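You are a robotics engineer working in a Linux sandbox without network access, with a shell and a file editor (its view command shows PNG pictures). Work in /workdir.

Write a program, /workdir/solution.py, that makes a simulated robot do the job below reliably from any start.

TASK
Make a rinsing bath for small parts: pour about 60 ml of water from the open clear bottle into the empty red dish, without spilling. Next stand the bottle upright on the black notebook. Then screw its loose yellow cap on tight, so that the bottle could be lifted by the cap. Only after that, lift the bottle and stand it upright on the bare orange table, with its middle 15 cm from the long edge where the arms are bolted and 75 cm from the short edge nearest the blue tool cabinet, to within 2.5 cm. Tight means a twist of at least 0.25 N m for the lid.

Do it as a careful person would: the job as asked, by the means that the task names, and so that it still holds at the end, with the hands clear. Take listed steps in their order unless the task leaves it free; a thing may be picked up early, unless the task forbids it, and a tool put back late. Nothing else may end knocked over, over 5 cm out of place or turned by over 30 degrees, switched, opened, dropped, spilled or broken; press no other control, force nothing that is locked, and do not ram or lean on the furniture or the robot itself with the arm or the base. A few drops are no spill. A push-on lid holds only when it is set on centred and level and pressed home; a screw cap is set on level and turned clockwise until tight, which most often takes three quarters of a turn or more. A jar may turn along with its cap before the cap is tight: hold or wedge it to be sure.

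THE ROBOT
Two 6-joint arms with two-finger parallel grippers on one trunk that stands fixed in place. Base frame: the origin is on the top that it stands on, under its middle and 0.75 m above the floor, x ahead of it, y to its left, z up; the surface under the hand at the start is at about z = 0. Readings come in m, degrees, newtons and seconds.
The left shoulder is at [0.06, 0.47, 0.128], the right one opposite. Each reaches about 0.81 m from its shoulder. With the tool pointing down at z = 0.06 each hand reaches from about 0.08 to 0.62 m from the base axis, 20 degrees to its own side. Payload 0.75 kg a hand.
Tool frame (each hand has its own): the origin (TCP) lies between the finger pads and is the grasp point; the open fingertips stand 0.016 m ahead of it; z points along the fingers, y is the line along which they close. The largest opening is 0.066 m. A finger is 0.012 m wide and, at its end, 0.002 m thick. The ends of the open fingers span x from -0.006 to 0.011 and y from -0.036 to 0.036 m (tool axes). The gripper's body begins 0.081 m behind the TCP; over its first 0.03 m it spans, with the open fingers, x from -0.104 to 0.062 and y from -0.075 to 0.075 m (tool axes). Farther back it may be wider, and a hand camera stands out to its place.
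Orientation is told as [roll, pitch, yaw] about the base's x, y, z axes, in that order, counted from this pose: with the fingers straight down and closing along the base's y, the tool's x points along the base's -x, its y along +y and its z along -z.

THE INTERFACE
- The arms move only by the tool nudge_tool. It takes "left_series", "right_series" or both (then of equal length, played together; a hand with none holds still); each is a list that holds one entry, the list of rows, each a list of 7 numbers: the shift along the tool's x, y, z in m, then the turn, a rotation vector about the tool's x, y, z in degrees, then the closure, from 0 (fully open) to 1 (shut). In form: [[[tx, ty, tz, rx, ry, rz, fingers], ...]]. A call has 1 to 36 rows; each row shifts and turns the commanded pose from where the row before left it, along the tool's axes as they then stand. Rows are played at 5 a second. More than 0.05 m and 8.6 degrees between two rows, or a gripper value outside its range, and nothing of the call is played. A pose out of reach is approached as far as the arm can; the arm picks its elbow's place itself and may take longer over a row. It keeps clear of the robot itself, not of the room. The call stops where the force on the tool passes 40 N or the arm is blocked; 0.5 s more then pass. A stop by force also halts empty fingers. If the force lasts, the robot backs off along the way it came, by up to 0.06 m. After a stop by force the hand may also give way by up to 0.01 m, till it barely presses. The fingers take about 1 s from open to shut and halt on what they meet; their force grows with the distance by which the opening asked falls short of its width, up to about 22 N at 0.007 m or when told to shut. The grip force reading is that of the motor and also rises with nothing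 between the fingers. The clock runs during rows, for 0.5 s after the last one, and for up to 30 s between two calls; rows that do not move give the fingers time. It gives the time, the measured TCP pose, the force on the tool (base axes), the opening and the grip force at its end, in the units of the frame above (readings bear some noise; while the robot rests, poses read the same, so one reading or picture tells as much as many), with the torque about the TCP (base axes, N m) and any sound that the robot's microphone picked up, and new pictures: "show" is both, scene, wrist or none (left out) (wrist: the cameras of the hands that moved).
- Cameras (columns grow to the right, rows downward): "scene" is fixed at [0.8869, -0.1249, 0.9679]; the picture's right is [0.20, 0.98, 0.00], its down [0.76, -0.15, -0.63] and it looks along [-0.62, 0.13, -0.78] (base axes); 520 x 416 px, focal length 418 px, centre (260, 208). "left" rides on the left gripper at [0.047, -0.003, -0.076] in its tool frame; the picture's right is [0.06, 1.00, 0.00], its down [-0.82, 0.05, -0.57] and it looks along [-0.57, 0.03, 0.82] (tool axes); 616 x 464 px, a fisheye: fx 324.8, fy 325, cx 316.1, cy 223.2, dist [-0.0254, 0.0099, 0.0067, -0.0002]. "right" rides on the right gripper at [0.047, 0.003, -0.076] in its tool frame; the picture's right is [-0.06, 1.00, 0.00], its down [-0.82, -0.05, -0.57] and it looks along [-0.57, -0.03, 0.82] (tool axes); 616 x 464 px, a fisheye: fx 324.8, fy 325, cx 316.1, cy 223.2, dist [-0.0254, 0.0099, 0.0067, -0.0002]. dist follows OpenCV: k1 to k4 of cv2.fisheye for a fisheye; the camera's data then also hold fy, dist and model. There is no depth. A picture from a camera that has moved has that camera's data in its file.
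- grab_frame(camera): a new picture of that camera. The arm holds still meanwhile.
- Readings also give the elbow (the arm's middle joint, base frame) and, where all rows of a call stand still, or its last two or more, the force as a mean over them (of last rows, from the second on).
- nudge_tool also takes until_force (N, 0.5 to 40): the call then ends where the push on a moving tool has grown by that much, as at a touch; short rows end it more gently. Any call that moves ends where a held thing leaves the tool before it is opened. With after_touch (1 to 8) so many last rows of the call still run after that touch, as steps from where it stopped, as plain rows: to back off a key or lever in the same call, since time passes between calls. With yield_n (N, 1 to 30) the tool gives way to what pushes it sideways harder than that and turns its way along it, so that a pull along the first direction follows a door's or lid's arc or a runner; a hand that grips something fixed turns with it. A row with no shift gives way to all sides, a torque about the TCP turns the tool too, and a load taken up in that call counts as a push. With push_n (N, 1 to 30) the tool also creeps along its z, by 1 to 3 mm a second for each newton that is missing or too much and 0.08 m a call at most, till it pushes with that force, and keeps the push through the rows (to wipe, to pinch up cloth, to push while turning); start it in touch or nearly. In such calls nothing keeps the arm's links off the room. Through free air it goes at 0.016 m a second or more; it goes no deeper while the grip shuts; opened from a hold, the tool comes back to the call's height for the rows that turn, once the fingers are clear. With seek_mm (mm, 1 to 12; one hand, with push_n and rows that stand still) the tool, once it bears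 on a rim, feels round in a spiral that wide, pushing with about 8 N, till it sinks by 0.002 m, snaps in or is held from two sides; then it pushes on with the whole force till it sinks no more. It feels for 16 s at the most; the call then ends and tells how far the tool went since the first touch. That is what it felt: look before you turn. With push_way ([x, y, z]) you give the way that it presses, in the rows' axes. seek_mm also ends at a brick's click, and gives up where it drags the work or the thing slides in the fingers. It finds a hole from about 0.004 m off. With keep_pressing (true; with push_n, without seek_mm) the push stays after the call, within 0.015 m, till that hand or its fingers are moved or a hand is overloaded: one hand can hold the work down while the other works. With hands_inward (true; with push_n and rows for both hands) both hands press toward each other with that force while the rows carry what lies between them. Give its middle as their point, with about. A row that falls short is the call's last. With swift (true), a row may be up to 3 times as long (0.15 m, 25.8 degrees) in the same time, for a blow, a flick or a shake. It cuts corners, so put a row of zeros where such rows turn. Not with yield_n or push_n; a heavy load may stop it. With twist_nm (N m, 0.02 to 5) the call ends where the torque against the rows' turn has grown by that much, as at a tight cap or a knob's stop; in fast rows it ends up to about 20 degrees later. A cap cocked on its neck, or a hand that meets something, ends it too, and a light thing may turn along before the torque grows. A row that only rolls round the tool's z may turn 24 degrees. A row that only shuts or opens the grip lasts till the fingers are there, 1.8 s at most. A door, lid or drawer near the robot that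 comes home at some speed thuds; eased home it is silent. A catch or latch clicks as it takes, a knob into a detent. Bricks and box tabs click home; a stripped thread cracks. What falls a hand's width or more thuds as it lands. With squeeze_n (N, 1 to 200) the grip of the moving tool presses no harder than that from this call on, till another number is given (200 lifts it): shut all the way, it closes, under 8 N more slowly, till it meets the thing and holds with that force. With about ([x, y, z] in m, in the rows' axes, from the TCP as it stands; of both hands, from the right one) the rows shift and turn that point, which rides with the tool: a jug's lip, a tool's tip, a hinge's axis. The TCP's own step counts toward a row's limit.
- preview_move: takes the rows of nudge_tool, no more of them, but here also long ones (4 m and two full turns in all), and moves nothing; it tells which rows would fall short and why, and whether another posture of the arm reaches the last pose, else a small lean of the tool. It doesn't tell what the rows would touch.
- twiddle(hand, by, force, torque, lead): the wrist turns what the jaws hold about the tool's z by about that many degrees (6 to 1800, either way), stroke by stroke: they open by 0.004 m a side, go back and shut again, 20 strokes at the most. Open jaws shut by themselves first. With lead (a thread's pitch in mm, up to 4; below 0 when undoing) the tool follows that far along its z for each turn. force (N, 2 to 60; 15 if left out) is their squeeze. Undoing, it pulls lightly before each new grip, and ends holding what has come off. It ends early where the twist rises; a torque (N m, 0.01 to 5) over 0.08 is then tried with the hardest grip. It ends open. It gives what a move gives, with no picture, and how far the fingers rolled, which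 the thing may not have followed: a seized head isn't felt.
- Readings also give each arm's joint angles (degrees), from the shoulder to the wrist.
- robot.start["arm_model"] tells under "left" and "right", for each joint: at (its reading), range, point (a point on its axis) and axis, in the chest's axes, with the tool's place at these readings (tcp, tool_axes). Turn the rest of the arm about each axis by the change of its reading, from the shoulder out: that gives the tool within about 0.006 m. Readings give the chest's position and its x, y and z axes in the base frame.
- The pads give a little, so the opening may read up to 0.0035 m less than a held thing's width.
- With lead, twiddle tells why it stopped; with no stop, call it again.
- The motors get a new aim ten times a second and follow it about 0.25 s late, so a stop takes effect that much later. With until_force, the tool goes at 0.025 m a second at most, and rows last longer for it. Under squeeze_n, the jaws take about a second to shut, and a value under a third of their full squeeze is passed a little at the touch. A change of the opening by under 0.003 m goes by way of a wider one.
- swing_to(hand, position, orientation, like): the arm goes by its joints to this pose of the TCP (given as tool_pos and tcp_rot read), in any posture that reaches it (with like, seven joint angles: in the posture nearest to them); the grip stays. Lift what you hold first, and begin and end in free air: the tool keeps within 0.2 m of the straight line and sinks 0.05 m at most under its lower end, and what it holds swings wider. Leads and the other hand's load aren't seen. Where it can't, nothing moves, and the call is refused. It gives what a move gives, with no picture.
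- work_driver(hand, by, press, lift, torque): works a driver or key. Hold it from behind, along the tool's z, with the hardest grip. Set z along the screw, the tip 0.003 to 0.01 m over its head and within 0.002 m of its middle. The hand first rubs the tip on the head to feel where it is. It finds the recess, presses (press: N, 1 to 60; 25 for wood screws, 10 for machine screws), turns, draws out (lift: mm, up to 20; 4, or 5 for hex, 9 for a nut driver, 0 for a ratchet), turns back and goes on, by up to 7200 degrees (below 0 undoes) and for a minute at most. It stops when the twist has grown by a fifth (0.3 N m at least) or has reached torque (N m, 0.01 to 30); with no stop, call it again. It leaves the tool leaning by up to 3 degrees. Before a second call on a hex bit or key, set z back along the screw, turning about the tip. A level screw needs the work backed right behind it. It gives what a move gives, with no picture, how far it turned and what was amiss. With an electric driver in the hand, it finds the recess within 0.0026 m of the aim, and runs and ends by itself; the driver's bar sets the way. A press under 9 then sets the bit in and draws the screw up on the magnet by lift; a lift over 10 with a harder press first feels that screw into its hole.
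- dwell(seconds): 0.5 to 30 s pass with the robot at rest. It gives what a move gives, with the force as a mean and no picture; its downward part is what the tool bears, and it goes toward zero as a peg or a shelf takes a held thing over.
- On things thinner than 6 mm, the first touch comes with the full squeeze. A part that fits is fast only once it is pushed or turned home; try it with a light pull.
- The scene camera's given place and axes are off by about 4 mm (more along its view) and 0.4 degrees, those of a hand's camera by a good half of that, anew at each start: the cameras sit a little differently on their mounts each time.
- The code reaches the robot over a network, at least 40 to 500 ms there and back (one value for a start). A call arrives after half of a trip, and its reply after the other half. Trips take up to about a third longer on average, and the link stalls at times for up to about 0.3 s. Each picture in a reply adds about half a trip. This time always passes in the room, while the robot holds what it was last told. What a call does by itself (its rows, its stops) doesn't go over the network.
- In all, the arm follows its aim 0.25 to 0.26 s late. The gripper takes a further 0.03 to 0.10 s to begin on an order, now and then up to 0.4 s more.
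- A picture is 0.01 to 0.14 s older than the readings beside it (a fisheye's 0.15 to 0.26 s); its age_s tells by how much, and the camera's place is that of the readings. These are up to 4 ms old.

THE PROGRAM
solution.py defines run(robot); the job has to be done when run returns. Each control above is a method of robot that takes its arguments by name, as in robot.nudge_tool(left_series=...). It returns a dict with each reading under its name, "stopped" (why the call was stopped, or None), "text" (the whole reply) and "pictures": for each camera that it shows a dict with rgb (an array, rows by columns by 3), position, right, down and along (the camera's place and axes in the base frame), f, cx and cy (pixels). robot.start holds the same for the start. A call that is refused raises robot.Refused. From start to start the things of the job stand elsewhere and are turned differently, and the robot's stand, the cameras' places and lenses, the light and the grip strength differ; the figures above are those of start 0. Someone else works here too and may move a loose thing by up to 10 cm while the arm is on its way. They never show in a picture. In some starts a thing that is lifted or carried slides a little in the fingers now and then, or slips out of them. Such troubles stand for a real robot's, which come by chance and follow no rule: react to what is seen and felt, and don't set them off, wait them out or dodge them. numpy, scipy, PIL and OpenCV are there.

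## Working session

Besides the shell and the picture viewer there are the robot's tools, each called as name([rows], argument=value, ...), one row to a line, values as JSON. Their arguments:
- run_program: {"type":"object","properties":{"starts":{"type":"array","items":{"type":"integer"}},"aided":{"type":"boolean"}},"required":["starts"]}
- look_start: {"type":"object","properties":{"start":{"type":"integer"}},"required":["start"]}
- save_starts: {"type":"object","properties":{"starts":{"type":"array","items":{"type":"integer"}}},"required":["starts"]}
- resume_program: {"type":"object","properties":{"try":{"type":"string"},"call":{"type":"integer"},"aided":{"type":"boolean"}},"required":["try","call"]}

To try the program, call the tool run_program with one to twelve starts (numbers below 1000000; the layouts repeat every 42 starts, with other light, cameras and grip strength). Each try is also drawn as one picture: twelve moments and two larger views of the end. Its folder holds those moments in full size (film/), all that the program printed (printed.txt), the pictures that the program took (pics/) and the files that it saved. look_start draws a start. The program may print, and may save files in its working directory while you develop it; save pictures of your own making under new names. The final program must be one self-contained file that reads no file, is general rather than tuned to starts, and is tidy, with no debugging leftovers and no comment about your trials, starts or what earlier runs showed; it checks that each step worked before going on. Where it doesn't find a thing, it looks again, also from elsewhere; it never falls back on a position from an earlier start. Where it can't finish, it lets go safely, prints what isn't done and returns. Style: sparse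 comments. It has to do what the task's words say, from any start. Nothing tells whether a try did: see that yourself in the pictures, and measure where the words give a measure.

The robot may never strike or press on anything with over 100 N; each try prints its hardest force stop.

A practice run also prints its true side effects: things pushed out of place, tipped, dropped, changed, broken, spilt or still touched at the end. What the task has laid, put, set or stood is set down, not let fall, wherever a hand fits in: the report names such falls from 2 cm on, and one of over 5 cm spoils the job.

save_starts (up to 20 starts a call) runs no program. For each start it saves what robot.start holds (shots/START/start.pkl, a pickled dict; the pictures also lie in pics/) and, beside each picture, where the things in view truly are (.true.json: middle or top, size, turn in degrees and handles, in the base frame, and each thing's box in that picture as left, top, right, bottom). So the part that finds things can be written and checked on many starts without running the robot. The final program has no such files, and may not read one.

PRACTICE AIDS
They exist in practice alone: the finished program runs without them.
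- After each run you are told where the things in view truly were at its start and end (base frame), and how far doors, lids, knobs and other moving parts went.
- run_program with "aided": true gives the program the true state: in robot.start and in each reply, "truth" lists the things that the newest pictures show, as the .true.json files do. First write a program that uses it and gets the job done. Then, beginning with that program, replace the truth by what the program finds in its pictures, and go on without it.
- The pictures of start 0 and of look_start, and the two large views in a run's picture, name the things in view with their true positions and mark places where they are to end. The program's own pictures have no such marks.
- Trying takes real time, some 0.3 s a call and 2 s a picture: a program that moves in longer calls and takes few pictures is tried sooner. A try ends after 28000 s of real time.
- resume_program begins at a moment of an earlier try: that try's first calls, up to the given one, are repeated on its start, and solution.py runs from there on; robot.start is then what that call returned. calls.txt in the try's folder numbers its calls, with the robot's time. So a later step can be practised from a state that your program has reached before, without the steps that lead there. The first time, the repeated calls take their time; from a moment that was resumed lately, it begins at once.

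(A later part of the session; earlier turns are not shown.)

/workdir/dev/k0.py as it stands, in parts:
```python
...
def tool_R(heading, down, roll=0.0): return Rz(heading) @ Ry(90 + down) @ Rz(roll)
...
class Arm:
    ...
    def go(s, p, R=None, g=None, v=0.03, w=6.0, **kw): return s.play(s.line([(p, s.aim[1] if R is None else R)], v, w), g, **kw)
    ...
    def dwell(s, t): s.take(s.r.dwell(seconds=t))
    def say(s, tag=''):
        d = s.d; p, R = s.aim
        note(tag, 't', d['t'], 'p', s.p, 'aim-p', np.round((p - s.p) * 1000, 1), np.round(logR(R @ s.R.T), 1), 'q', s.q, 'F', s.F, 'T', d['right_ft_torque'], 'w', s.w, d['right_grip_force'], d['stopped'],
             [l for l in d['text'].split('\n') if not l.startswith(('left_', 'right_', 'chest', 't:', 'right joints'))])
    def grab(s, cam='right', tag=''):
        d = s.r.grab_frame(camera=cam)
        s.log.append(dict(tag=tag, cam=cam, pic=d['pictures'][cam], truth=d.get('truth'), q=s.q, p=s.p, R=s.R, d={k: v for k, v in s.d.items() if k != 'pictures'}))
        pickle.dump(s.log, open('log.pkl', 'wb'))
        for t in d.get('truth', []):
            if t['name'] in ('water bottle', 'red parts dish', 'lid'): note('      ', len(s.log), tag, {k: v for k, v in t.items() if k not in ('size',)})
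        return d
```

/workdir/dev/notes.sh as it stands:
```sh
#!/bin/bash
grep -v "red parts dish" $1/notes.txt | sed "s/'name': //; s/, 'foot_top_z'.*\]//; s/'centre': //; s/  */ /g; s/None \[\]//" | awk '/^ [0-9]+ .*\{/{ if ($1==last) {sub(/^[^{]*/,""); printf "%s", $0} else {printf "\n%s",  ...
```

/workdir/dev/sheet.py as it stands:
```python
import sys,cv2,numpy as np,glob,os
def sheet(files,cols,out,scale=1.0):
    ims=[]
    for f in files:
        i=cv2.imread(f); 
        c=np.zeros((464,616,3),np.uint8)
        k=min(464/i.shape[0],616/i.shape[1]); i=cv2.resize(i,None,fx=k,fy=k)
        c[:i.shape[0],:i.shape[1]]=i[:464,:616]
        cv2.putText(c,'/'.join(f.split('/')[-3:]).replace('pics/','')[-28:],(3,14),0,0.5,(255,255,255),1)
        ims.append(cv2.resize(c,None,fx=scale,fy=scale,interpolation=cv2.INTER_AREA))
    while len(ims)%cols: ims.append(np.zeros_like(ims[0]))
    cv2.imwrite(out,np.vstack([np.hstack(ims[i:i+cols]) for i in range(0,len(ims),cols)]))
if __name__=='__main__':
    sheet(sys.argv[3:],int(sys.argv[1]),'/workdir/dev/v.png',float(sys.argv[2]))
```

resume_program(try="runs/015_start0", call=285, aided=true)

```text
start 0: the program ran to its end; ended at 509 s after 43 calls; force stops 1, the hardest at 41 N; side effects: none; picture: runs/018_start0/film.png
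truly, at the start (base frame, m): water bottle middle [0.052, -0.217, 0.107], turned 144.0 degrees; red parts dish middle [0.252, -0.325, 0.023], turned -112.0 degrees; notebook middle [0.454, -0.299, 0.013], turned 166.0 degrees; table front strip top [0.04, 0.15, 0.0], turned -90.0 degrees; front port wheel middle [0.455, 0.376, 0.144], turned to -0.0 degrees (shut 0.0, open 360.0); mouse cord middle [0.387, 0.45, 0.006]; mouse scroll wheel middle [0.365, 0.244, 0.025], turned to 0.0 degrees (shut 0.0, open 360.0); rear port wheel middle [0.404, -0.09, 0.178], turned to -0.0 degrees (shut 0.0, open 360.0); lid middle [0.08, -0.3, 0.007], turned -90.0 degrees; pendant reverse key middle [0.306, 0.741, 0.033], slid to -0.0 (shut 0.0, open 0.002); pliers middle [0.29, -0.678, 0.008], turned -10.0 degrees; computer mouse middle [0.357, 0.213, 0.019], turned -106.0 degrees; small cutting mat middle [0.49, -0.276, 0.005], turned -89.0 degrees; pendant power knob middle [0.258, 0.764, 0.037], turned to 0.0 degrees (shut 0.0, open 90.0); pendant spin key middle [0.302, 0.77, 0.033], slid to -0.0 (shut 0.0, open 0.002); deck screw middle [0.609, 0.173, 0.347], turned -90.0 degrees
truly, at the end (base frame, m): water bottle middle [0.453, -0.313, 0.125], turned 84.0 degrees; red parts dish middle [0.252, -0.325, 0.023], turned -112.0 degrees; notebook middle [0.454, -0.3, 0.013], turned 164.0 degrees; table front strip top [0.04, 0.15, 0.0], turned -90.0 degrees; lid middle [0.453, -0.313, 0.229], turned 88.0 degrees; rear port wheel middle [0.404, -0.09, 0.178], turned to -0.0 degrees (shut 0.0, open 360.0); small cutting mat middle [0.49, -0.276, 0.005], turned -89.0 degrees; large cutting mat middle [0.625, -0.259, 0.002], turned -89.0 degrees; deck screw middle [0.61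, -0.012, 0.347], turned -90.0 degrees; red wire spool middle [0.617, -0.097, 0.046], turned -90.0 degrees; red stop button middle [0.648, 0.003, 0.422], slid to 0.0 (shut 0.0, open 0.006); short cross screwdriver middle [0.696, -0.527, 0.017], turned -2.0 degrees; computer mouse middle [0.357, 0.213, 0.019], turned -106.0 degrees; battery isolator knob middle [0.8, -0.1, 0.311], turned to 90.0 degrees (shut 0.0, open 90.0); medium flat screwdriver middle [0.71, -0.557, 0.017], turned -3.0 degrees
truly, parts that move: front port wheel turns from 0 (shut) to 360 (open) degrees: -0 at the start, -0 to -0 on the way, -0 at the end; mouse scroll wheel turns from 0 (shut) to 360 (open) degrees: 0 at the start, 0 to 0 on the way, 0 at the end; rear port wheel turns from 0 (shut) to 360 (open) degrees: -0 at the start, -0 to -0 on the way, -0 at the end; pendant reverse key slides from 0 (shut) to 2 (open) mm: -0 at the start, -0 to -0 on the way, -0 at the end; pendant power knob turns from 0 (shut) to 90 (open) degrees: 0 at the start, 0 to 0 on the way, 0 at the end; pendant spin key slides from 0 (shut) to 2 (open) mm: -0 at the start, -0 to -0 on the way, -0 at the end; red stop button slides from 0 (shut) to 6 (open) mm: 0 at the start, 0 to 0 on the way, 0 at the end; drill chuck turns from 0 (shut) to 360 (open) degrees: -0 at the start, -0 to -0 on the way, -0 at the end
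```

```bash
cd /workdir; dev/notes.sh runs/018_start0 330; ls runs/018_start0/pics | grep png | tr '\n' ' '
```

```text
start t 447.3 p [ 0.4548 -0.3137 0.2358] aim-p [0. 0. 0.] [0. 0. 0.] q [22. 12.6 72.2 0.3 94.1 28. ] F [-4.5 -2.5 -3.7] T [0.15, -0.12, 0.02] w 0.0489 0.1 None ['taken']
 settle t 454.2 p [ 0.4575 -0.3134 0.248 ] aim-p [-2.7 -0.3 9.8] [ 0.5 -1.5 -0.4] q [ 21.9 13.9 68. 0.3 97.5 -154.6] F [-2.1 -0.6 -8.9] T [0.06, -0.39, -0.05] w 0.0489 0.1 
 settle t 455.6 p [ 0.4558 -0.3134 0.2579] aim-p [-1. -0.4 -0.1] [ 0. -0.3 -0. ] q [ 22. 12.9 67.5 0.3 97.7 -154.1] F [ 5.8 3.3 -1.2] T [-0.08, 0.23, 0.04] w 0.0489 0.1 
 1 centre {'water bottle', [0.455, -0.313, 0.125], 'yaw': -149.0, 'tilt': 0}{'lid', [0.455, -0.313, 0.229], 'yaw': -135.0, 'tilt': 0}
 centre cap [ 0.4531 -0.3117 0.2233 0.0077] 0.22 cap in tool [-2.6 -1.5 34.6]
moved t 458.1 p [ 0.4537 -0.311 0.2579] aim-p [-0.7 -2.5 -3.2] [-0.2 0.3 -0.1] q [ 22.4 12.2 68.5 0.3 96.8 -153.8] F [18.1 7.8 8.7] T [-0.13, 0.34, 0.0] w 0.0489 0.0 
 2 centre {'water bottle', [0.455, -0.313, 0.125], 'yaw': -149.0, 'tilt': 0}{'lid', [0.455, -0.313, 0.229], 'yaw': -135.0, 'tilt': 0}
 centre cap [ 0.4531 -0.3121 0.2225 0.0079] 0.3 cap in tool [-0.7 1.2 35.4]
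moved t 460.6 p [ 0.4536 -0.3134 0.2551] aim-p [-0.6 -2.1 -3.5] [-0.2 0.4 -0.1] q [ 22.1 11.8 69.6 0.3 96. -154.1] F [17. 8.2 8.6] T [-0.1, 0.43, -0.02] w 0.0489 0.1 
 3 centre {'water bottle', [0.455, -0.313, 0.125], 'yaw': -149.0, 'tilt': 0}{'lid', [0.455, -0.313, 0.229], 'yaw': -135.0, 'tilt': 0}
 centre cap [ 0.453 -0.3121 0.2234 0.0072] 0.23 cap in tool [-0.9 -1.2 31.7]
shut t 462.9 p [ 0.454 -0.314 0.2546] aim-p [-1. -1.5 -3. ] [-0. 0.5 -0.1] q [ 22.1 11.8 69.7 0.1 95.9 -154.1] F [8.5 3.5 0.5] T [0.14, 0.04, -0.02] w 0.0232 0.0 
 4 shut {'water bottle', [0.455, -0.313, 0.125], 'yaw': -149.0, 'tilt': 0}{'lid', [0.455, -0.313, 0.229], 'yaw': -135.0, 'tilt': 0}
down t 465.0 p [ 0.4533 -0.3143 0.2527] aim-p [-0.3 -1.2 -5.1] [-0.1 0.6 -0.1] q [ 22.1 11.5 70.5 0.1 95.3 -154.1] F [17.1 6.8 9.8] T [-0.05, 0.41, 0.01] w 0.0232 0.0 
 5 down {'water bottle', [0.455, -0.313, 0.125], 'yaw': -149.0, 'tilt': 0}{'lid', [0.455, -0.313, 0.229], 'yaw': -135.0, 'tilt': 0}
push [-0. 0.1216 0.0439 -0.0007 0.009 -0. ]
drift [ 0. -0.4 0.2]
press 12 t 467.1 p [ 0.4533 -0.3147 0.2529] aim-p [-0.3 -0.8 -5.3] [-0.2 0.6 -0.1] q [ 22. 11.4 70.6 0.2 95.2 -154.2] F [4.6 1.3 9. ] T [0.11, -0.04, 0.03] w 0.0232 0.1 
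drift [ 0.3 -1.8 -0.3]
turn t 469.5 p [ 0.4536 -0.3162 0.2523] aim-p [-0.6 0.6 -4.8] [ 0. 0.6 -0.2] q [ 21.9 11.4 70.7 0. 95.2 -139.4] F [ 6.7 2.1 10.8] T [0.05, 0.02, 0.15] w 0.0232 0.0 
 6 turn {'water bottle', [0.454, -0.314, 0.125], 'yaw': -157.0, 'tilt': 0}{'lid', [0.454, -0.314, 0.229], 'yaw': -143.0, 'tilt': 0}
drift [-0.6 -2.2 0.1]
turn t 472.4 p [ 0.4527 -0.3165 0.2528] aim-p [ 0.3 1. -5.2] [ 0. 0.6 -0.4] q [ 21.9 11.2 70.9 0. 95.2 -124.6] F [10.3 3.1 15.5] T [-0.25, 0.44, 0.12] w 0.0232 0.6 
 7 turn {'water bottle', [0.452, -0.315, 0.125], 'yaw': -166.0, 'tilt': 0}{'lid', [0.452, -0.314, 0.229], 'yaw': -151.0, 'tilt': 0}
drift [-0.9 -2.3 -0.4]
press 20 t 474.4 p [ 0.4524 -0.3166 0.2522] aim-p [ 0.6 1.1 -4.6] [ 0.1 0.5 -0.1] q [ 21.9 11.2 71. 0. 95.2 -124.3] F [12.9 3.2 24.8] T [-0.12, 0.45, 0.01] w 0.0232 0.1 
drift [-1.9 -1.5 -0.9]
turn t 476.6 p [ 0.4514 -0.3158 0.2517] aim-p [ 1.6 0.3 -4.1] [ 0.2 0.3 -0.9] q [ 22.1 11.2 71.1 -0.1 95.3 -109.9] F [-1.4 0.2 15.1] T [-0.03, 0.18, 0.23] w 0.0228 0.5 
 8 turn {'water bottle', [0.451, -0.313, 0.125], 'yaw': -180.0, 'tilt': 0}{'lid', [0.451, -0.313, 0.229], 'yaw': -166.0, 'tilt': 0}
drift [-2.1 -0.8 -0.9]
turn t 479.4 p [ 0.4511 -0.3152 0.2517] aim-p [ 1.8 -0.4 -4.1] [ 0.2 0.3 -1.1] q [ 22.2 11.2 71.1 -0.1 95.3 -95. ] F [-0.2 -0.3 14.3] T [-0.1, 0.2, 0.19] w 0.0228 0.5 
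 9 turn {'water bottle', [0.451, -0.313, 0.125], 'yaw': 165.0, 'tilt': 0}{'lid', [0.451, -0.313, 0.229], 'yaw': 180.0, 'tilt': 0}
drift [-1.9 -1.5 -0.9]
press 26 t 481.5 p [ 0.4514 -0.3158 0.2517] aim-p [ 1.6 0.3 -4.1] [ 0.2 0.3 -0.5] q [ 22.1 11.2 71.1 -0.1 95.3 -94.5] F [ 3.3 0.7 23.9] T [-0.23, 0.08, 0.06] w 0.0228 0.0 
drift [-1.9 -1.5 -0.9]
turn t 483.6 p [ 0.4514 -0.3158 0.2517] aim-p [ 1.6 0.3 -4.1] [ 0.2 0.3 -1.3] q [ 22.1 11.2 71.1 -0.1 95.3 -80.3] F [-0.3 -1.2 21.3] T [-0.15, 0.09, 0.26] w 0.0228 0.5 
 10 turn {'water bottle', [0.451, -0.313, 0.125], 'yaw': 153.0, 'tilt': 0}{'lid', [0.451, -0.313, 0.229], 'yaw': 165.0, 'tilt': 0}
drift [-1.9 -1.5 -0.9]
turn t 486.6 p [ 0.4514 -0.3158 0.2517] aim-p [ 1.6 0.3 -4.1] [ 0.2 0.3 -1.2] q [ 22.1 11.2 71.1 -0.1 95.3 -65.2] F [-6.7 -3.2 16.9] T [-0.08, -0.04, 0.26] w 0.0228 0.5 
 11 turn {'water bottle', [0.452, -0.313, 0.125], 'yaw': 138.0, 'tilt': 0}{'lid', [0.452, -0.313, 0.229], 'yaw': 150.0, 'tilt': 0}
drift [-2.3 -1.3 -0.9]
press 32 t 488.6 p [ 0.451 -0.3156 0.2517] aim-p [ 2. 0.1 -4.1] [ 0.2 0.2 -0.6] q [ 22.1 11.2 71.1 0. 95.4 -64.6] F [-12. -4.4 16.9] T [-0.11, -0.34, 0.06] w 0.0228 0.3 
drift [-2.3 -1.3 -0.9]
turn t 490.8 p [ 0.451 -0.3156 0.2517] aim-p [ 2. 0.1 -4.1] [ 0.2 0.2 -1.5] q [ 22.1 11.2 71.1 0. 95.4 -50.5] F [ 0.5 -1.3 27.9] T [-0.18, 0.39, 0.34] w 0.0228 0.2 
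 12 turn {'water bottle', [0.452, -0.313, 0.125], 'yaw': 125.0, 'tilt': 0}{'lid', [0.452, -0.313, 0.229], 'yaw': 135.0, 'tilt': 0}
drift [-2.3 -1.3 -0.9]
turn t 493.7 p [ 0.451 -0.3156 0.2517] aim-p [ 2. 0.1 -4.1] [ 0.2 0.2 -1.6] q [ 22.1 11.2 71.1 0. 95.4 -35.6] F [-0.1 -1.1 29.2] T [-0.21, 0.4, 0.31] w 0.0228 0.4 
 13 turn {'water bottle', [0.452, -0.313, 0.125], 'yaw': 111.0, 'tilt': 0}{'lid', [0.452, -0.313, 0.229], 'yaw': 121.0, 'tilt': 0}
drift [-2.3 -1.3 -0.9]
press 38 t 495.8 p [ 0.451 -0.3156 0.2517] aim-p [ 2. 0.1 -4.1] [ 0.2 0.2 -0.6] q [ 22.1 11.2 71.1 0. 95.4 -34.6] F [ 4. 0.5 37.2] T [-0.26, 0.39, 0.19] w 0.0228 0.5 
drift [-2.7 -1.1 -1.5]
turn t 498.0 p [ 0.4506 -0.3154 0.2512] aim-p [ 2.4 -0.1 -3.6] [ 0.1 0.1 -2.1] q [ 22.1 11.2 71.2 0.1 95.4 -21.1] F [ 2.6 0.7 37.1] T [-0.32, 0.38, 0.38] w 0.0228 0.0 
 14 turn {'water bottle', [0.453, -0.313, 0.125], 'yaw': 100.0, 'tilt': 0}{'lid', [0.452, -0.313, 0.229], 'yaw': 106.0, 'tilt': 0}
drift [-2.8 -0.8 -1.5]
turn t 500.8 p [ 0.4504 -0.3151 0.2512] aim-p [ 2.5 -0.5 -3.6] [ 0. 0.1 -1.9] q [22.1 11.2 71.2 0.2 95.4 -5.9] F [-5.3 -2.9 30.6] T [-0.16, -0.01, 0.41] w 0.0228 0.0 
 15 turn {'water bottle', [0.453, -0.313, 0.125], 'yaw': 86.0, 'tilt': 0}{'lid', [0.453, -0.313, 0.229], 'yaw': 91.0, 'tilt': 0}
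drift [-3.5 -1. -1.5]
press 44 t 503.0 p [ 0.4498 -0.3154 0.2512] aim-p [ 3.2 -0.2 -3.6] [ 0.1 -0.1 -0.6] q [22.1 11.2 71.2 0.2 95.6 -4.6] F [-15. -7.6 25.9] T [0.09, -0.16, 0.17] w 0.0228 0.2 
STOP t 504.5 p [ 0.4505 -0.3154 0.2517] aim-p [ 2.5 -0.1 -4.1] [ 0.1 0.1 -12.8] q [22.1 11.2 71.1 0.1 95.5 -1.8] F [-0.6 -1.2 3.1] T [0.12, 0.03, -0.13] w 0.0228 0.5 stopped in row 3 (right hand): the force on the tool passed its limit at 41 N (the readings are from after the stop); the commanded pose is now the measured one ['s
drift [-2.8 -1.1 -0.9]
turn t 504.5 p [ 0.4505 -0.3154 0.2517] aim-p [0. 0. 0.] [0. 0. 0.] q [22.1 11.2 71.1 0.1 95.5 -1.8] F [-0.6 -1.2 3.1] T [0.12, 0.03, -0.13] w 0.0228 0.5 stopped in row 3 (right hand): the force on the tool passed its limit at 41 N (the readings are from after the stop); the commanded pose is now the measured one ['stops so far:
 16 turn {'water bottle', [0.452, -0.314, 0.125], 'yaw': 84.0, 'tilt': 0}{'lid', [0.452, -0.314, 0.229], 'yaw': 88.0, 'tilt': 0}
open t 508.0 p [ 0.4458 -0.3166 0.2881] aim-p [ 4.7 1.1 -16.4] [-0.8 2.1 -1.3] q [22.2 10. 65.7 0.1 99.8 -3. ] F [ 4.7 1.9 -2.1] T [-0.1, -0.12, 0.0] w 0.0488 0.1 None ['stops so far: 1, the hardest at 41 N']
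 17 end {'water bottle', [0.453, -0.313, 0.125], 'yaw': 84.0, 'tilt': 0}{'lid', [0.453, -0.313, 0.229], 'yaw': 88.0, 'tilt': 0}
 end cap [ 0.4529 -0.3157 0.2228 0.005 ] 0.19 cap in tool [-4.2 -2. 65.6]
335_right.png 339_right.png 341_right.png 343_right.png 345_right.png 347_right.png 350_right.png 353_right.png 356_right.png 358_right.png 361_right.png 363_right.png 366_right.png 368_right.png 372_right.png 374_right.png 377_right.png 380_right.png 
```

```bash
cd /workdir; ls runs/007_start16/pics | grep png | tr '\n' ' '; cat dev/exp3.py | head -60; python dev/sheet.py 3 0.8 $(ls runs/007_start16/pics/*_right.png | head -9)
```

```text
000_left.png 000_right.png 000_scene.png 002_right.png 004_right.png 007_right.png 009_right.png 012_right.png 014_right.png 016_right.png 019_right.png 021_right.png 024_right.png 026_right.png 028_right.png 031_right.png 033_right.png 035_right.png 038_right.png 040_right.png 042_right.png 044_right.png 047_right.png 049_right.png 052_right.png 054_right.png 056_right.png 059_right.png 061_right.png 
def pour_pose(lip, down, roll, grip_z):
    h = heading(lip)
    for _ in range(20):
        R = tool_R(h, down, roll); b = R @ tool_R(0, down).T @ UP
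        low = unit(-UP + b * b[2]) if b[2] < 0.999 else np.zeros(3)
        p = lip - b * (0.213 - grip_z) - low * 0.011
        h = heading(p)
    return p, R, np.degrees(np.arccos(b[2]))
def run(robot):
    a = TArm(robot, [0, 0.25, -0.79, -0.24, 2.7, -0.96], [0.0059, -0.0012, -0.0018])
    b = np.array([0.052, -0.217, 0.0]); h = heading(b); r = np.linalg.norm(b - AXIS); D = 30; gz = 0.11
    a.path([(pol(0.24, 45, 0.33), tool_R(45, 75)), (pol(r - 0.04, h, 0.31), tool_R(h, 55)), (pol(r - 0.03, h, 0.23), tool_R(h, D))]); a.say('over')
    a.go(pol(r, h, 0.18)); a.say('at'); a.settle(3); a.grab(tag='pre')
    a.go(pol(r, h, 0.145), v=0.008); a.say('at'); a.settle(2); a.grab(tag='pre2')
    a.go(pol(r, h, gz), v=0.006); a.say('down'); a.grab(tag='down')
    a.grip(1); a.say('shut'); a.grab(tag='shut')
    a.go(pol(r, h, gz + 0.07), v=0.01); a.say('lift'); a.settle(); a.grab(tag='lift')
    dish = np.array([0.252, -0.325, 0.0])
    p, R, t = pour_pose(dish + [0, 0, 0.13], D, 75, gz); note(p, t, R_to_rpy(R))
    hh = heading(p); rr = np.linalg.norm((p - AXIS)[:2])
    a.path([(pol(r + (rr - r) * u, h + (hh - h) * u, gz + 0.08), tool_R(h + (hh - h) * u, D)) for u in np.linspace(0.2, 1, 5)], v=0.015, w=3); a.say('by dish'); a.grab(tag='upright')
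    ps = []
    for roll in range(10, 76, 5):
        p1, R1, t = pour_pose(dish + [0, 0, 0.13], D, roll, gz); u = roll / 75
        ps.append((pol(rr, hh, gz + 0.08) * (1 - u * u) + p * u * u, tool_R(hh, D, roll)))
    a.path(ps, v=0.01, w=2.5); a.say('tilted'); a.settle(); a.grab(tag='t63'); a.grab('scene')
    for roll in np.arange(78, 93, 2.0):
        p, R, t = pour_pose(dish + [0, 0, 0.13 - (roll - 75) * 0.001], D, roll, gz)
        a.go(p, R, w=1); a.say(f'roll {roll} tilt {t:.1f}'); a.grab(tag=f'r{roll}')
        a.take(robot.dwell(seconds=2)); a.say('dwell'); a.grab(tag=f'r{roll}b')
    a.grab('scene')
    a.path(ps[::-1] + [(pol(rr, hh, gz + 0.08), tool_R(hh, D))], v=0.01, w=3); a.say('up'); a.grab(tag='upright'); a.grab('scene')
    nb = np.array([0.454, -0.299, 0.019]); h = heading(nb)
    a.go(nb + [0, 0, gz + 0.04], tool_R(h, D), v=0.015); a.settle(); a.grab(tag='over nb')
    a.go(nb + [0, 0, gz - 0.004], v=0.003); a.say('set'); a.grab(tag='set')
    a.grip(0); a.say('open'); a.grab(tag='open')
    a.go(nb + [0, 0, 0.19], v=0.008); a.say('off'); a.go(nb + pol(-0.05, h, 0.28) - AXIS, tool_R(h, 70)); a.grab(tag='off')
```

View /workdir/dev/v.png

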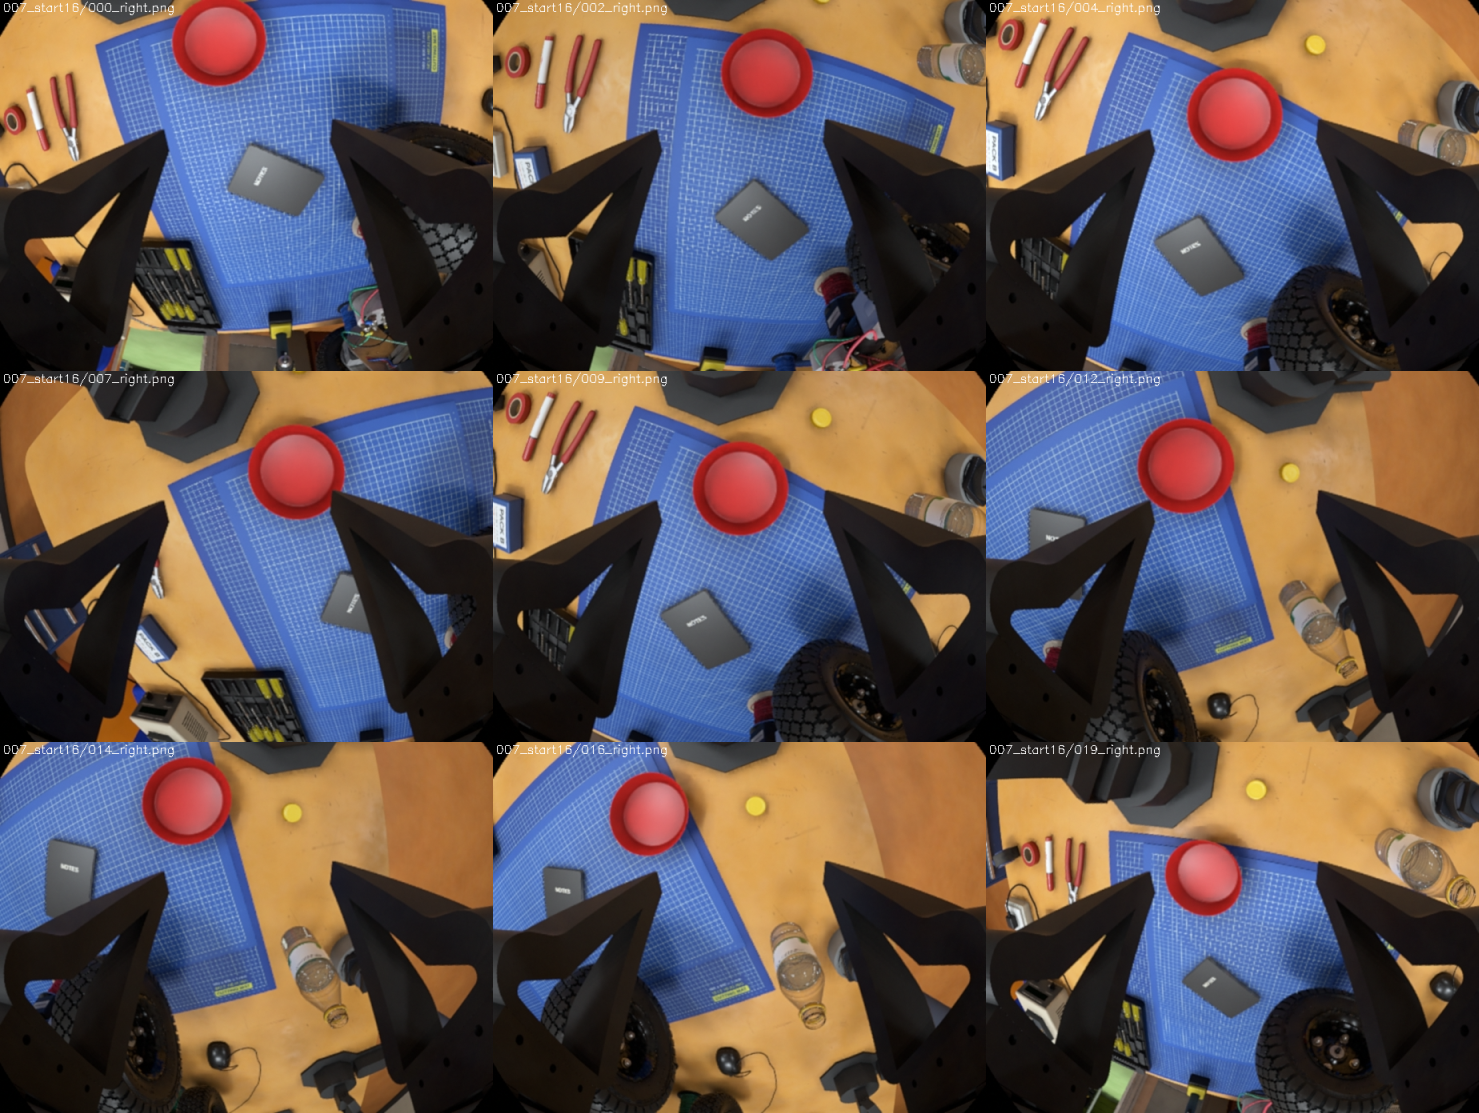

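```bash
cd /workdir; cat dev/exp2.py | cut -c1-220; python - <<'E'
import pickle,numpy as np
np.set_printoptions(precision=3,suppress=True,linewidth=200)
L=pickle.load(open('runs/007_start16/log.pkl','rb')); print(L[0].keys(), len(L))
g=pickle.load(open('dev/gt4.pkl','rb')); print(type(g), list(g)[:10] if hasattr(g,'keys') else len(g))
E
python dev/sheet.py 4 0.6 $(ls runs/007_start16/pics/*_right.png | tail -n +10 | head -16)
```

```text
def pol(r, h, z): return np.array([0.06 + r * np.cos(np.radians(h)), -0.47 + r * np.sin(np.radians(h)), z])
def run(robot):
    a = Arm(robot)
    V = [(0.22, 20, 0.32, 20, 100, 0), (0.2, 35, 0.30, 35, 105, 0), (0.2, 35, 0.30, 35, 105, 50), (0.2, 35, 0.30, 35, 105, 0), (0.2, 35, 0.30, 35, 105, -50),
         (0.22, 55, 0.33, 55, 100, -30), (0.22, 75, 0.33, 75, 100, 0), (0.22, 75, 0.33, 75, 100, 60), (0.3, 50, 0.33, 50, 100, -60), (0.34, 30, 0.33, 30, 90, -120), (0.38, 20, 0.3, 20, 90, -150),
         (0.38, 15, 0.2, 15, 90, -140), (0.3, 20, 0.15, 20, 90, -90), (0.25, 20, 0.15, 20, 90, -40), (0.2, 20, 0.18, 20, 90, 0), (0.2, 10, 0.18, 10, 70, 0), (0.22, 10, 0.18, 25, 60, 0), (0.22, 10, 0.2, 0, 60, 0),
         (0.25, 10, 0.25, 10, 80, 0), (0.25, -20, 0.3, -20, 100, 0), (0.25, -60, 0.3, -60, 100, 0), (0.3, -85, 0.3, -85, 100, 0), (0.42, -90, 0.2, -90, 100, 0), (0.3, -60, 0.3, -60, 100, 0), (0.25, -20, 0.3, -20, 100, 0)
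    for r, h, z, hd, dn, ro in V:
        a.move(pol(r, h, z), tool_R(hd, dn, ro)); a.grab()
dict_keys(['tag', 'pic', 'truth', 'd']) 26
<class 'dict'> [0, 42, 2, 16, 38]
```

View /workdir/dev/v.png

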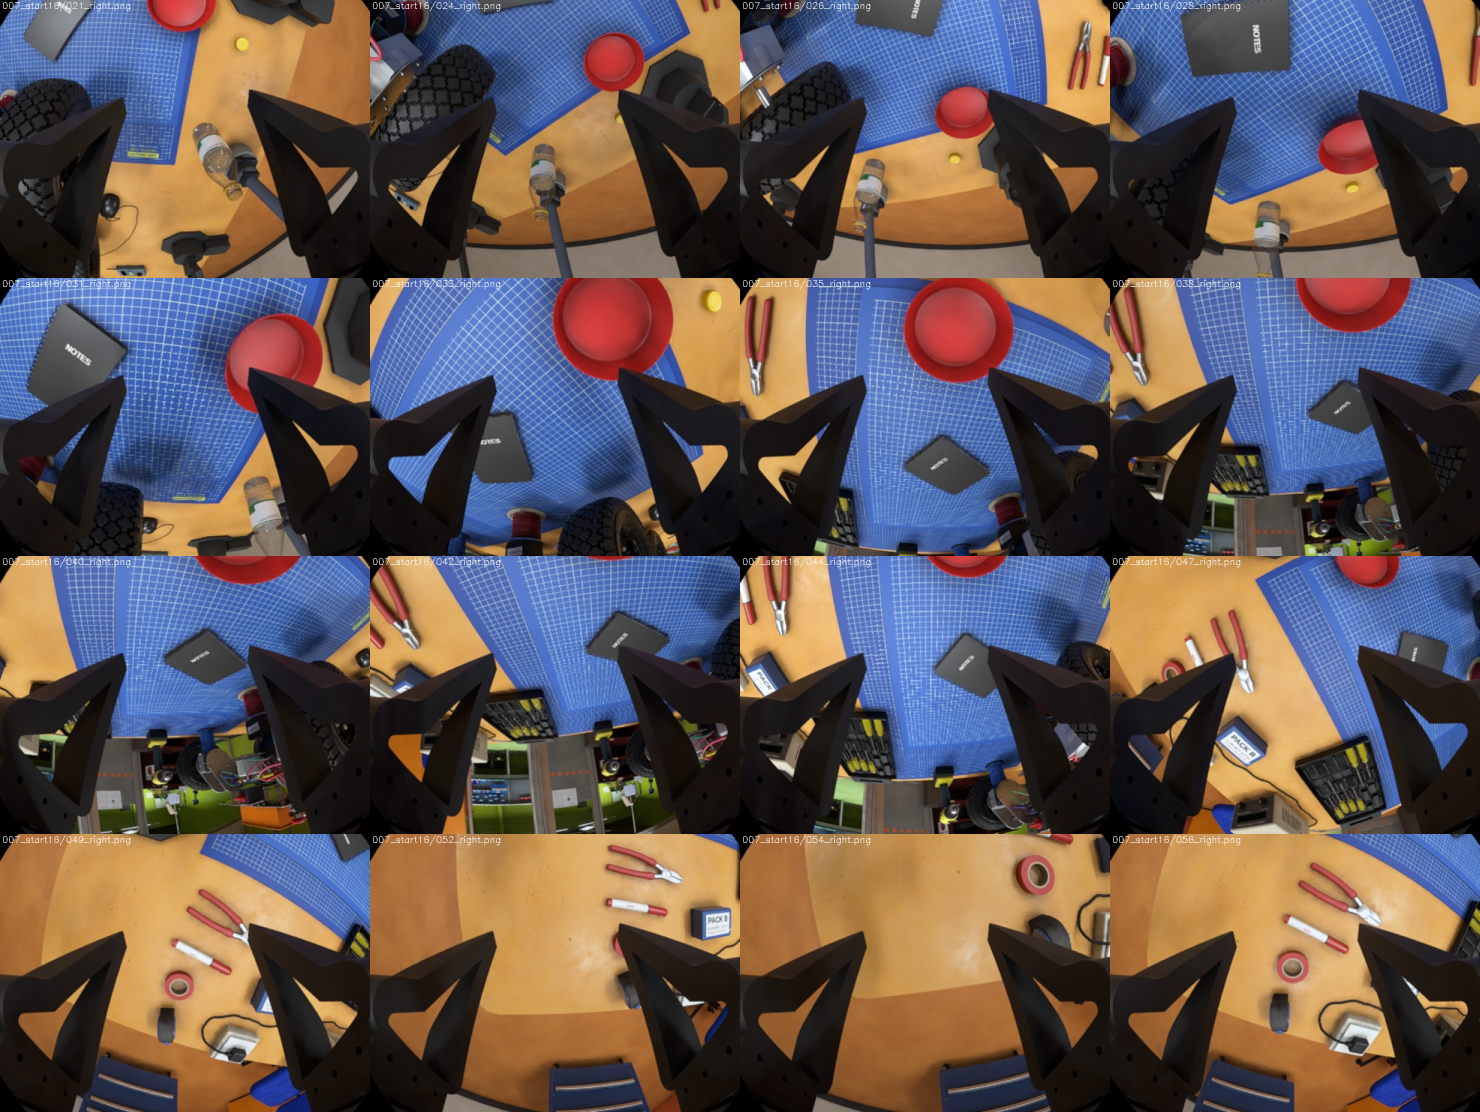

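```bash
cd /workdir; cat dev/exp5.py | cut -c1-260; python dev/sheet.py 4 0.62 $(ls runs/009_start0/pics/*_right.png | head -16)
```

```text
def pour_pose(lip, psi, tilt, D, gz):
    R = tool_R(psi, D + tilt); b = Rz(psi) @ Ry(tilt) @ UP; low = Rz(psi) @ Ry(tilt) @ [1, 0, 0]
    return lip - b * (0.213 - gz) - low * 0.011, R
def run(robot):
    a = Arm(robot, [0, 0.25, -0.79, -0.24, 2.7, -0.96], [0.0059, -0.0012, -0.0018])
    l = Arm(robot, side='left')
    b = np.array([0.052, -0.217, 0.0]); psi = 130; D = 15; gz = 0.10
    dish = np.array([0.252, -0.325, 0.0])
    a.play(a.arc(a.solve(dish + [0, -0.07, 0.1], tool_R(90, 85)))); a.grab(tag='dish')
    a.go(dish + [0, -0.09, 0.07], tool_R(90, 70)); a.grab(tag='dish')
    a.go(dish + [0, -0.07, 0.2], tool_R(90, 70))
    q = a.solve(b - way(psi) * 0.04 + UP * 0.19, tool_R(psi, D), np.array([40, -20, 150, 90, 80, -120.]))
    q1 = a.solve(b - way(psi) * 0.10 + UP * 0.27, tool_R(psi, 30), q)
    a.play(a.arc(q1))
    a.go(b - way(psi) * 0.04 + UP * 0.19, tool_R(psi, D)); a.settle()
    a.go(b + UP * 0.18, v=0.01); a.settle()
    a.go(b + UP * 0.145, v=0.008); a.settle(2)
    a.go(b + UP * gz, v=0.006)
    a.grip(1)
    a.go(b + UP * (gz + 0.08), v=0.01); a.settle()
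    psi = 110
    lip = dish - way(psi) * 0.015 + UP * 0.11
    p, R = pour_pose(lip, psi, 80, D, gz)
    ps = [(np.r_[p[:2], 0.19], tool_R(psi, D + 20))]
    at = lambda t: pour_pose(lip + UP * 0.213 * (np.cos(np.radians(t)) - np.cos(np.radians(78))) * (1 if t < 78 else 0.3), psi, t, D, gz)
    for t in (40, 55, 62, 70): ps.append(at(t))
    a.play(a.line(ps, 0.015, 3)); a.settle(); a.grab(tag='t70')
    l.play(l.arc(l.solve([0.2, -0.05, 0.3], tool_R(-80, 70))))
    l.go([0.19, -0.16, 0.14], tool_R(-75, 55)); l.say('left')
    a.grab('left')
    for t in np.arange(76, 88.1, 1.0):
        a.go(*at(t), w=1); a.say(f'tilt {t:.1f}'); a.grab('left')
        a.dwell(3); a.say('dwell'); a.grab(tag=f'r{t}b'); a.grab('left')
    a.grab('scene')
    a.play(a.line(ps[-1:], 0.015, 3)); a.settle(); a.grab(tag='t70'); a.grab('left')
    l.go([0.2, -0.05, 0.3], tool_R(-80, 70))
    a.play(a.line(ps[::-1], 0.015, 3)); a.say('up'); a.grab(tag='up')
    nb = np.array([0.454, -0.32, 0.019]); psi = 80
    a.go(nb + UP * (gz + 0.04), tool_R(psi, D), v=0.015, w=3); a.settle(); a.grab(tag='over nb')
    a.go(nb + UP * (gz - 0.004), v=0.003); a.say('set')
    a.grip(0); a.say('open')
    a.go(nb + UP * 0.19, v=0.008); a.say('off'); a.go(nb - way(psi) * 0.06 + UP * 0.21)
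    a.go(dish + [0, -0.07, 0.1], tool_R(90, 85)); a.grab(tag='dish')
    a.go(dish + [0, -0.09, 0.07], tool_R(90, 70)); a.grab(tag='dish')
```

View /workdir/dev/v.png

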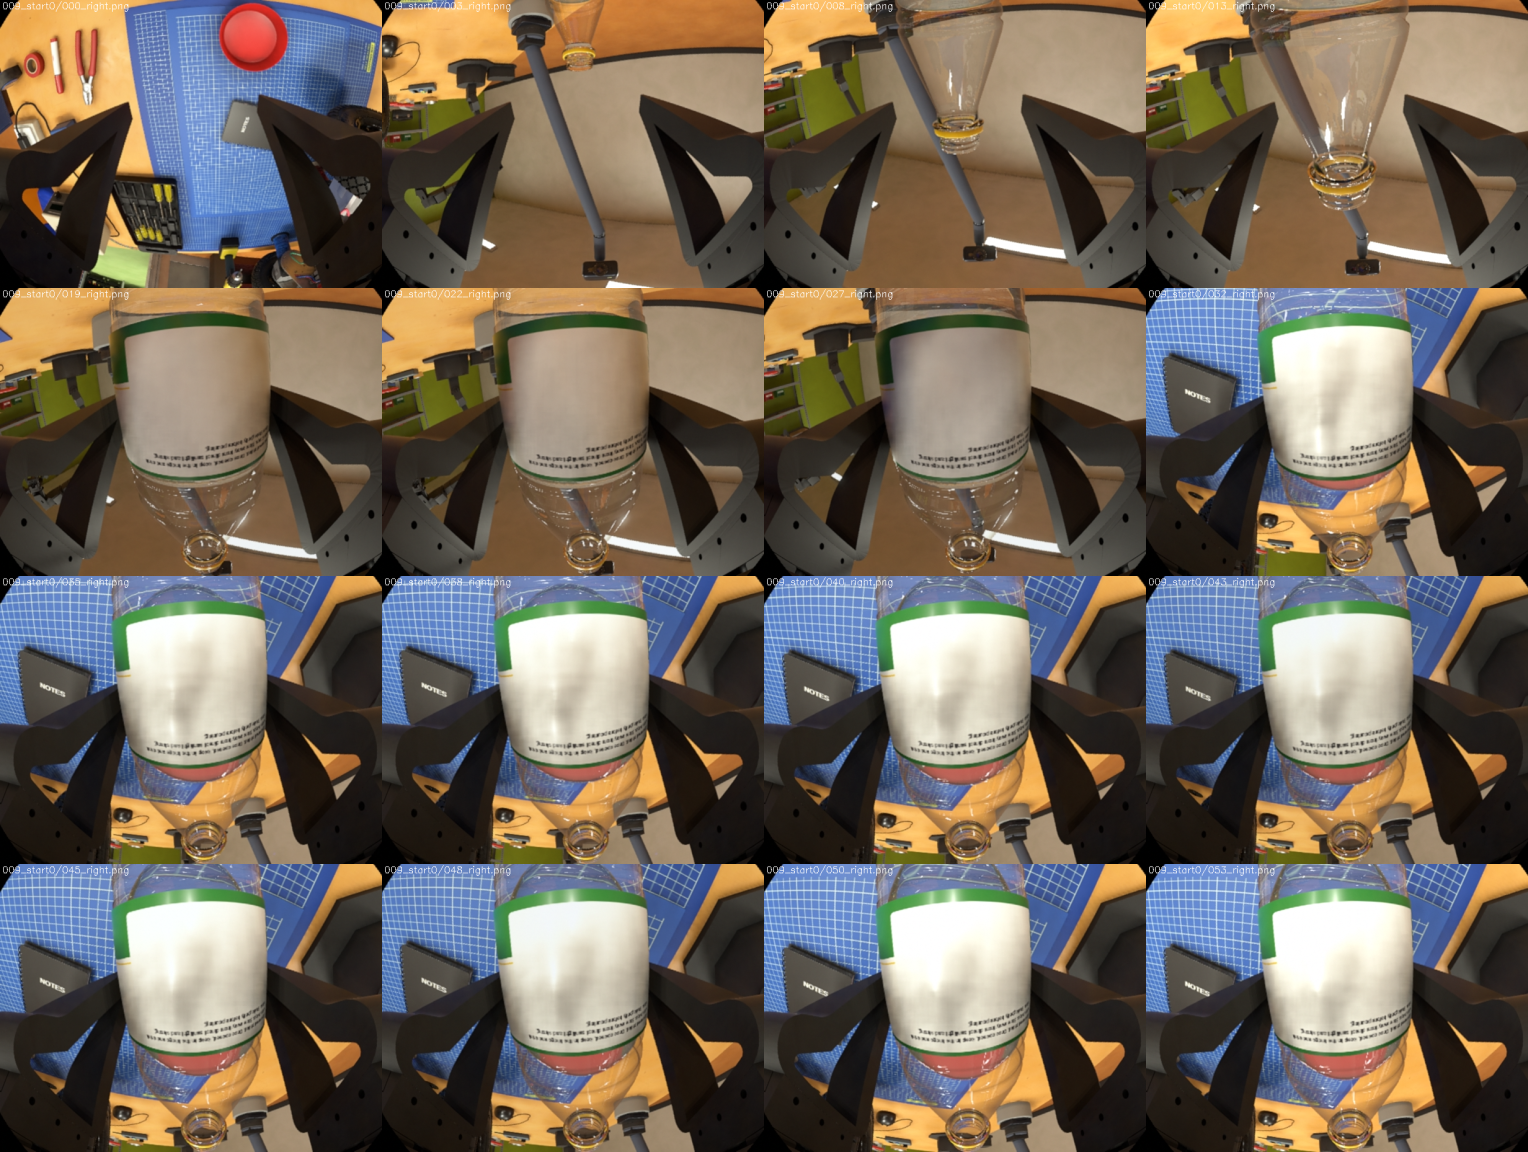

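```bash
cd /workdir; awk '{printf "%s:%s ", $1, substr($4,1,2)}' runs/010_start0/calls.txt; echo; python - <<'E'
import pickle
L=pickle.load(open('runs/010_start0/log.pkl','rb'))
print([(i,e['tag'],e['cam'][0],e['d']['t']) for i,e in enumerate(L)])
E
sed -n '26,34p;92,104p' runs/010_start0/calls.txt
```

```text
1:nu 2:gr 3:nu 4:gr 5:nu 6:nu 7:nu 8:nu 9:nu 10:nu 11:nu 12:nu 13:nu 14:nu 15:nu 16:nu 17:nu 18:nu 19:nu 20:nu 21:nu 22:nu 23:nu 24:gr 25:nu 26:nu 27:gr 28:nu 29:gr 30:dw 31:gr 32:gr 33:nu 34:gr 35:dw 36:gr 37:gr 38:nu 39:gr 40:dw 41:gr 42:gr 43:nu 44:gr 45:dw 46:gr 47:gr 48:nu 49:gr 50:dw 51:gr 52:gr 53:nu 54:gr 55:dw 56:gr 57:gr 58:nu 59:gr 60:dw 61:gr 62:gr 63:nu 64:gr 65:dw 66:gr 67:gr 68:nu 69:gr 70:dw 71:gr 72:gr 73:nu 74:gr 75:dw 76:gr 77:gr 78:nu 79:gr 80:dw 81:gr 82:gr 83:nu 84:gr 85:dw 86:gr 87:gr 88:nu 89:gr 90:dw 91:gr 92:gr 93:gr 94:nu 95:nu 96:gr 97:gr 98:nu 99:nu 100:gr 101:nu 102:nu 103:nu 104:gr 105:nu 106:nu 107:nu 108:nu 109:nu 110:gr 111:nu 112:gr 
[(0, 'dish', 'r', 4.0), (1, 'dish', 'r', 6.2), (2, 't70', 'r', 45.3), (3, '', 'l', 45.3), (4, '', 'l', 57.4), (5, 'r76.0b', 'r', 62.0), (6, '', 'l', 62.0), (7, '', 'l', 64.7), (8, 'r77.0b', 'r', 69.5), (9, '', 'l', 69.5), (10, '', 'l', 72.0), (11, 'r78.0b', 'r', 76.7), (12, '', 'l', 76.7), (13, '', 'l', 79.5), (14, 'r79.0b', 'r', 84.1), (15, '', 'l', 84.1), (16, '', 'l', 86.8), (17, 'r80.0b', 'r', 91.6), (18, '', 'l', 91.6), (19, '', 'l', 94.0), (20, 'r81.0b', 'r', 98.7), (21, '', 'l', 98.7), (22, '', 'l', 101.3), (23, 'r82.0b', 'r', 105.9), (24, '', 'l', 105.9), (25, '', 'l', 108.6), (26, 'r83.0b', 'r', 113.2), (27, '', 'l', 113.2), (28, '', 'l', 115.8), (29, 'r84.0b', 'r', 120.5), (30, '', 'l', 120.5), (31, '', 'l', 123.0), (32, 'r85.0b', 'r', 127.8), (33, '', 'l', 127.8), (34, '', 'l', 130.4), (35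, 'r86.0b', 'r', 135.1), (36, '', 'l', 135.1), (37, '', 'l', 137.9), (38, 'r87.0b', 'r', 142.6), (39, '', 'l', 142.6), (40, '', 'l', 145.3), (41, 'r88.0b', 'r', 150.0), (42, '', 'l', 150.0), (43, '', 's', 150.0), (44, 't70', 'r', 155.8), (45, '', 'l', 155.8), (46, 'up', 'r', 164.5), (47, 'over nb', 'r', 171.5), (48, 'dish', 'r', 185.9), (49, 'dish', 'r', 188.2)]
26 54.5 s nudge_tool
27 55.0 s grab_frame
28 57.4 s nudge_tool
29 57.8 s grab_frame
30 62.0 s dwell
31 62.6 s grab_frame
32 63.3 s grab_frame
33 64.7 s nudge_tool
34 65.2 s grab_frame
92 151.2 s grab_frame
93 151.9 s grab_frame
94 154.5 s nudge_tool
95 155.8 s nudge_tool
96 156.3 s grab_frame
97 157.0 s grab_frame
98 159.7 s nudge_tool
99 164.5 s nudge_tool
100 165.0 s grab_frame
101 169.1 s nudge_tool
102 170.3 s nudge_tool
103 171.5 s nudge_tool
104 172.0 s grab_frame
```

```bash
cd /workdir; cat > dev/exp14.py <<'E'

def run(robot):
    a = Arm(robot, [0, 0.25, -0.79, -0.24, 2.7, -0.96], [0.0059, -0.0012, -0.0018]); a.g = 1; a.say('start'); a.grab('left')
    p = a.p + [0.14, -0.06, 0.08]
    a.go(p, tool_R(110, 85), v=0.015); a.say('aside')
    a.go(p, tool_R(110, 125), w=3); a.say('t110'); a.dwell(15)
    a.go(p, tool_R(110, 160), w=3); a.say('t145'); a.dwell(25); a.grab('scene'); a.grab('left')
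E
cat dev/k0.py dev/v0.py dev/x0.py dev/exp14.py > solution.py
```

```text
(no output)
```

resume_program(try="runs/010_start0", call=27, aided=true)

```text
start 0: the program ran to its end; ended at 110 s after 8 calls; force stops 0; side effects: water tipped; spilled 330 ml or g; water is still touched; something was spilt; picture: runs/019_start0/film.png
truly, at the start (base frame, m): water bottle middle [0.052, -0.217, 0.107], turned 144.0 degrees; red parts dish middle [0.252, -0.325, 0.023], turned -112.0 degrees; notebook middle [0.454, -0.299, 0.013], turned 166.0 degrees; table front strip top [0.04, 0.15, 0.0], turned -90.0 degrees; front port wheel middle [0.455, 0.376, 0.144], turned to -0.0 degrees (shut 0.0, open 360.0); mouse cord middle [0.387, 0.45, 0.006]; mouse scroll wheel middle [0.365, 0.244, 0.025], turned to 0.0 degrees (shut 0.0, open 360.0); rear port wheel middle [0.404, -0.09, 0.178], turned to -0.0 degrees (shut 0.0, open 360.0); lid middle [0.08, -0.3, 0.007], turned -90.0 degrees; pendant reverse key middle [0.306, 0.741, 0.033], slid to -0.0 (shut 0.0, open 0.002); pliers middle [0.29, -0.678, 0.008], turned -10.0 degrees; computer mouse middle [0.357, 0.213, 0.019], turned -106.0 degrees; small cutting mat middle [0.49, -0.276, 0.005], turned -89.0 degrees; pendant power knob middle [0.258, 0.764, 0.037], turned to 0.0 degrees (shut 0.0, open 90.0); pendant spin key middle [0.302, 0.77, 0.033], slid to -0.0 (shut 0.0, open 0.002); deck screw middle [0.609, 0.173, 0.347], turned -90.0 degrees
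truly, at the end (base frame, m): water bottle middle [0.431, -0.5, 0.19], turned -87.0 degrees; red parts dish middle [0.252, -0.325, 0.023], turned -112.0 degrees; notebook middle [0.454, -0.299, 0.013], turned 166.0 degrees; table front strip top [0.04, 0.15, 0.0], turned -90.0 degrees; lid middle [0.08, -0.3, 0.007], turned -90.0 degrees; rear port wheel middle [0.404, -0.09, 0.178], turned to -0.0 degrees (shut 0.0, open 360.0); short cross screwdriver middle [0.696, -0.527, 0.017], turned -3.0 degrees; medium flat screwdriver middle [0.71, -0.557, 0.017], turned -3.0 degrees; pliers middle [0.29, -0.678, 0.008], turned -10.0 degrees; small cutting mat middle [0.49, -0.276, 0.005], turned -89.0 degrees; battery pack middle [0.47, -0.77, 0.024], turned -80.0 degrees; marker pen middle [0.27, -0.755, 0.009], turned -6.0 degrees; large cutting mat middle [0.625, -0.259, 0.002], turned -89.0 degrees; computer mouse middle [0.357, 0.213, 0.019], turned -106.0 degrees; insulating tape middle [0.25, -0.83, 0.01], turned -90.0 degrees; red wire spool middle [0.617, -0.097, 0.046], turned -90.0 degrees
truly, parts that move: front port wheel turns from 0 (shut) to 360 (open) degrees: -0 at the start, -0 to -0 on the way, -0 at the end; mouse scroll wheel turns from 0 (shut) to 360 (open) degrees: 0 at the start, 0 to 0 on the way, 0 at the end; rear port wheel turns from 0 (shut) to 360 (open) degrees: -0 at the start, -0 to -0 on the way, -0 at the end; pendant reverse key slides from 0 (shut) to 2 (open) mm: -0 at the start, -0 to -0 on the way, -0 at the end; pendant power knob turns from 0 (shut) to 90 (open) degrees: 0 at the start, 0 to 0 on the way, 0 at the end; pendant spin key slides from 0 (shut) to 2 (open) mm: -0 at the start, -0 to -0 on the way, -0 at the end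; pendant forward key slides from 0 (shut) to 2 (open) mm: -0 at the start, -0 to -0 on the way, -0 at the end
```

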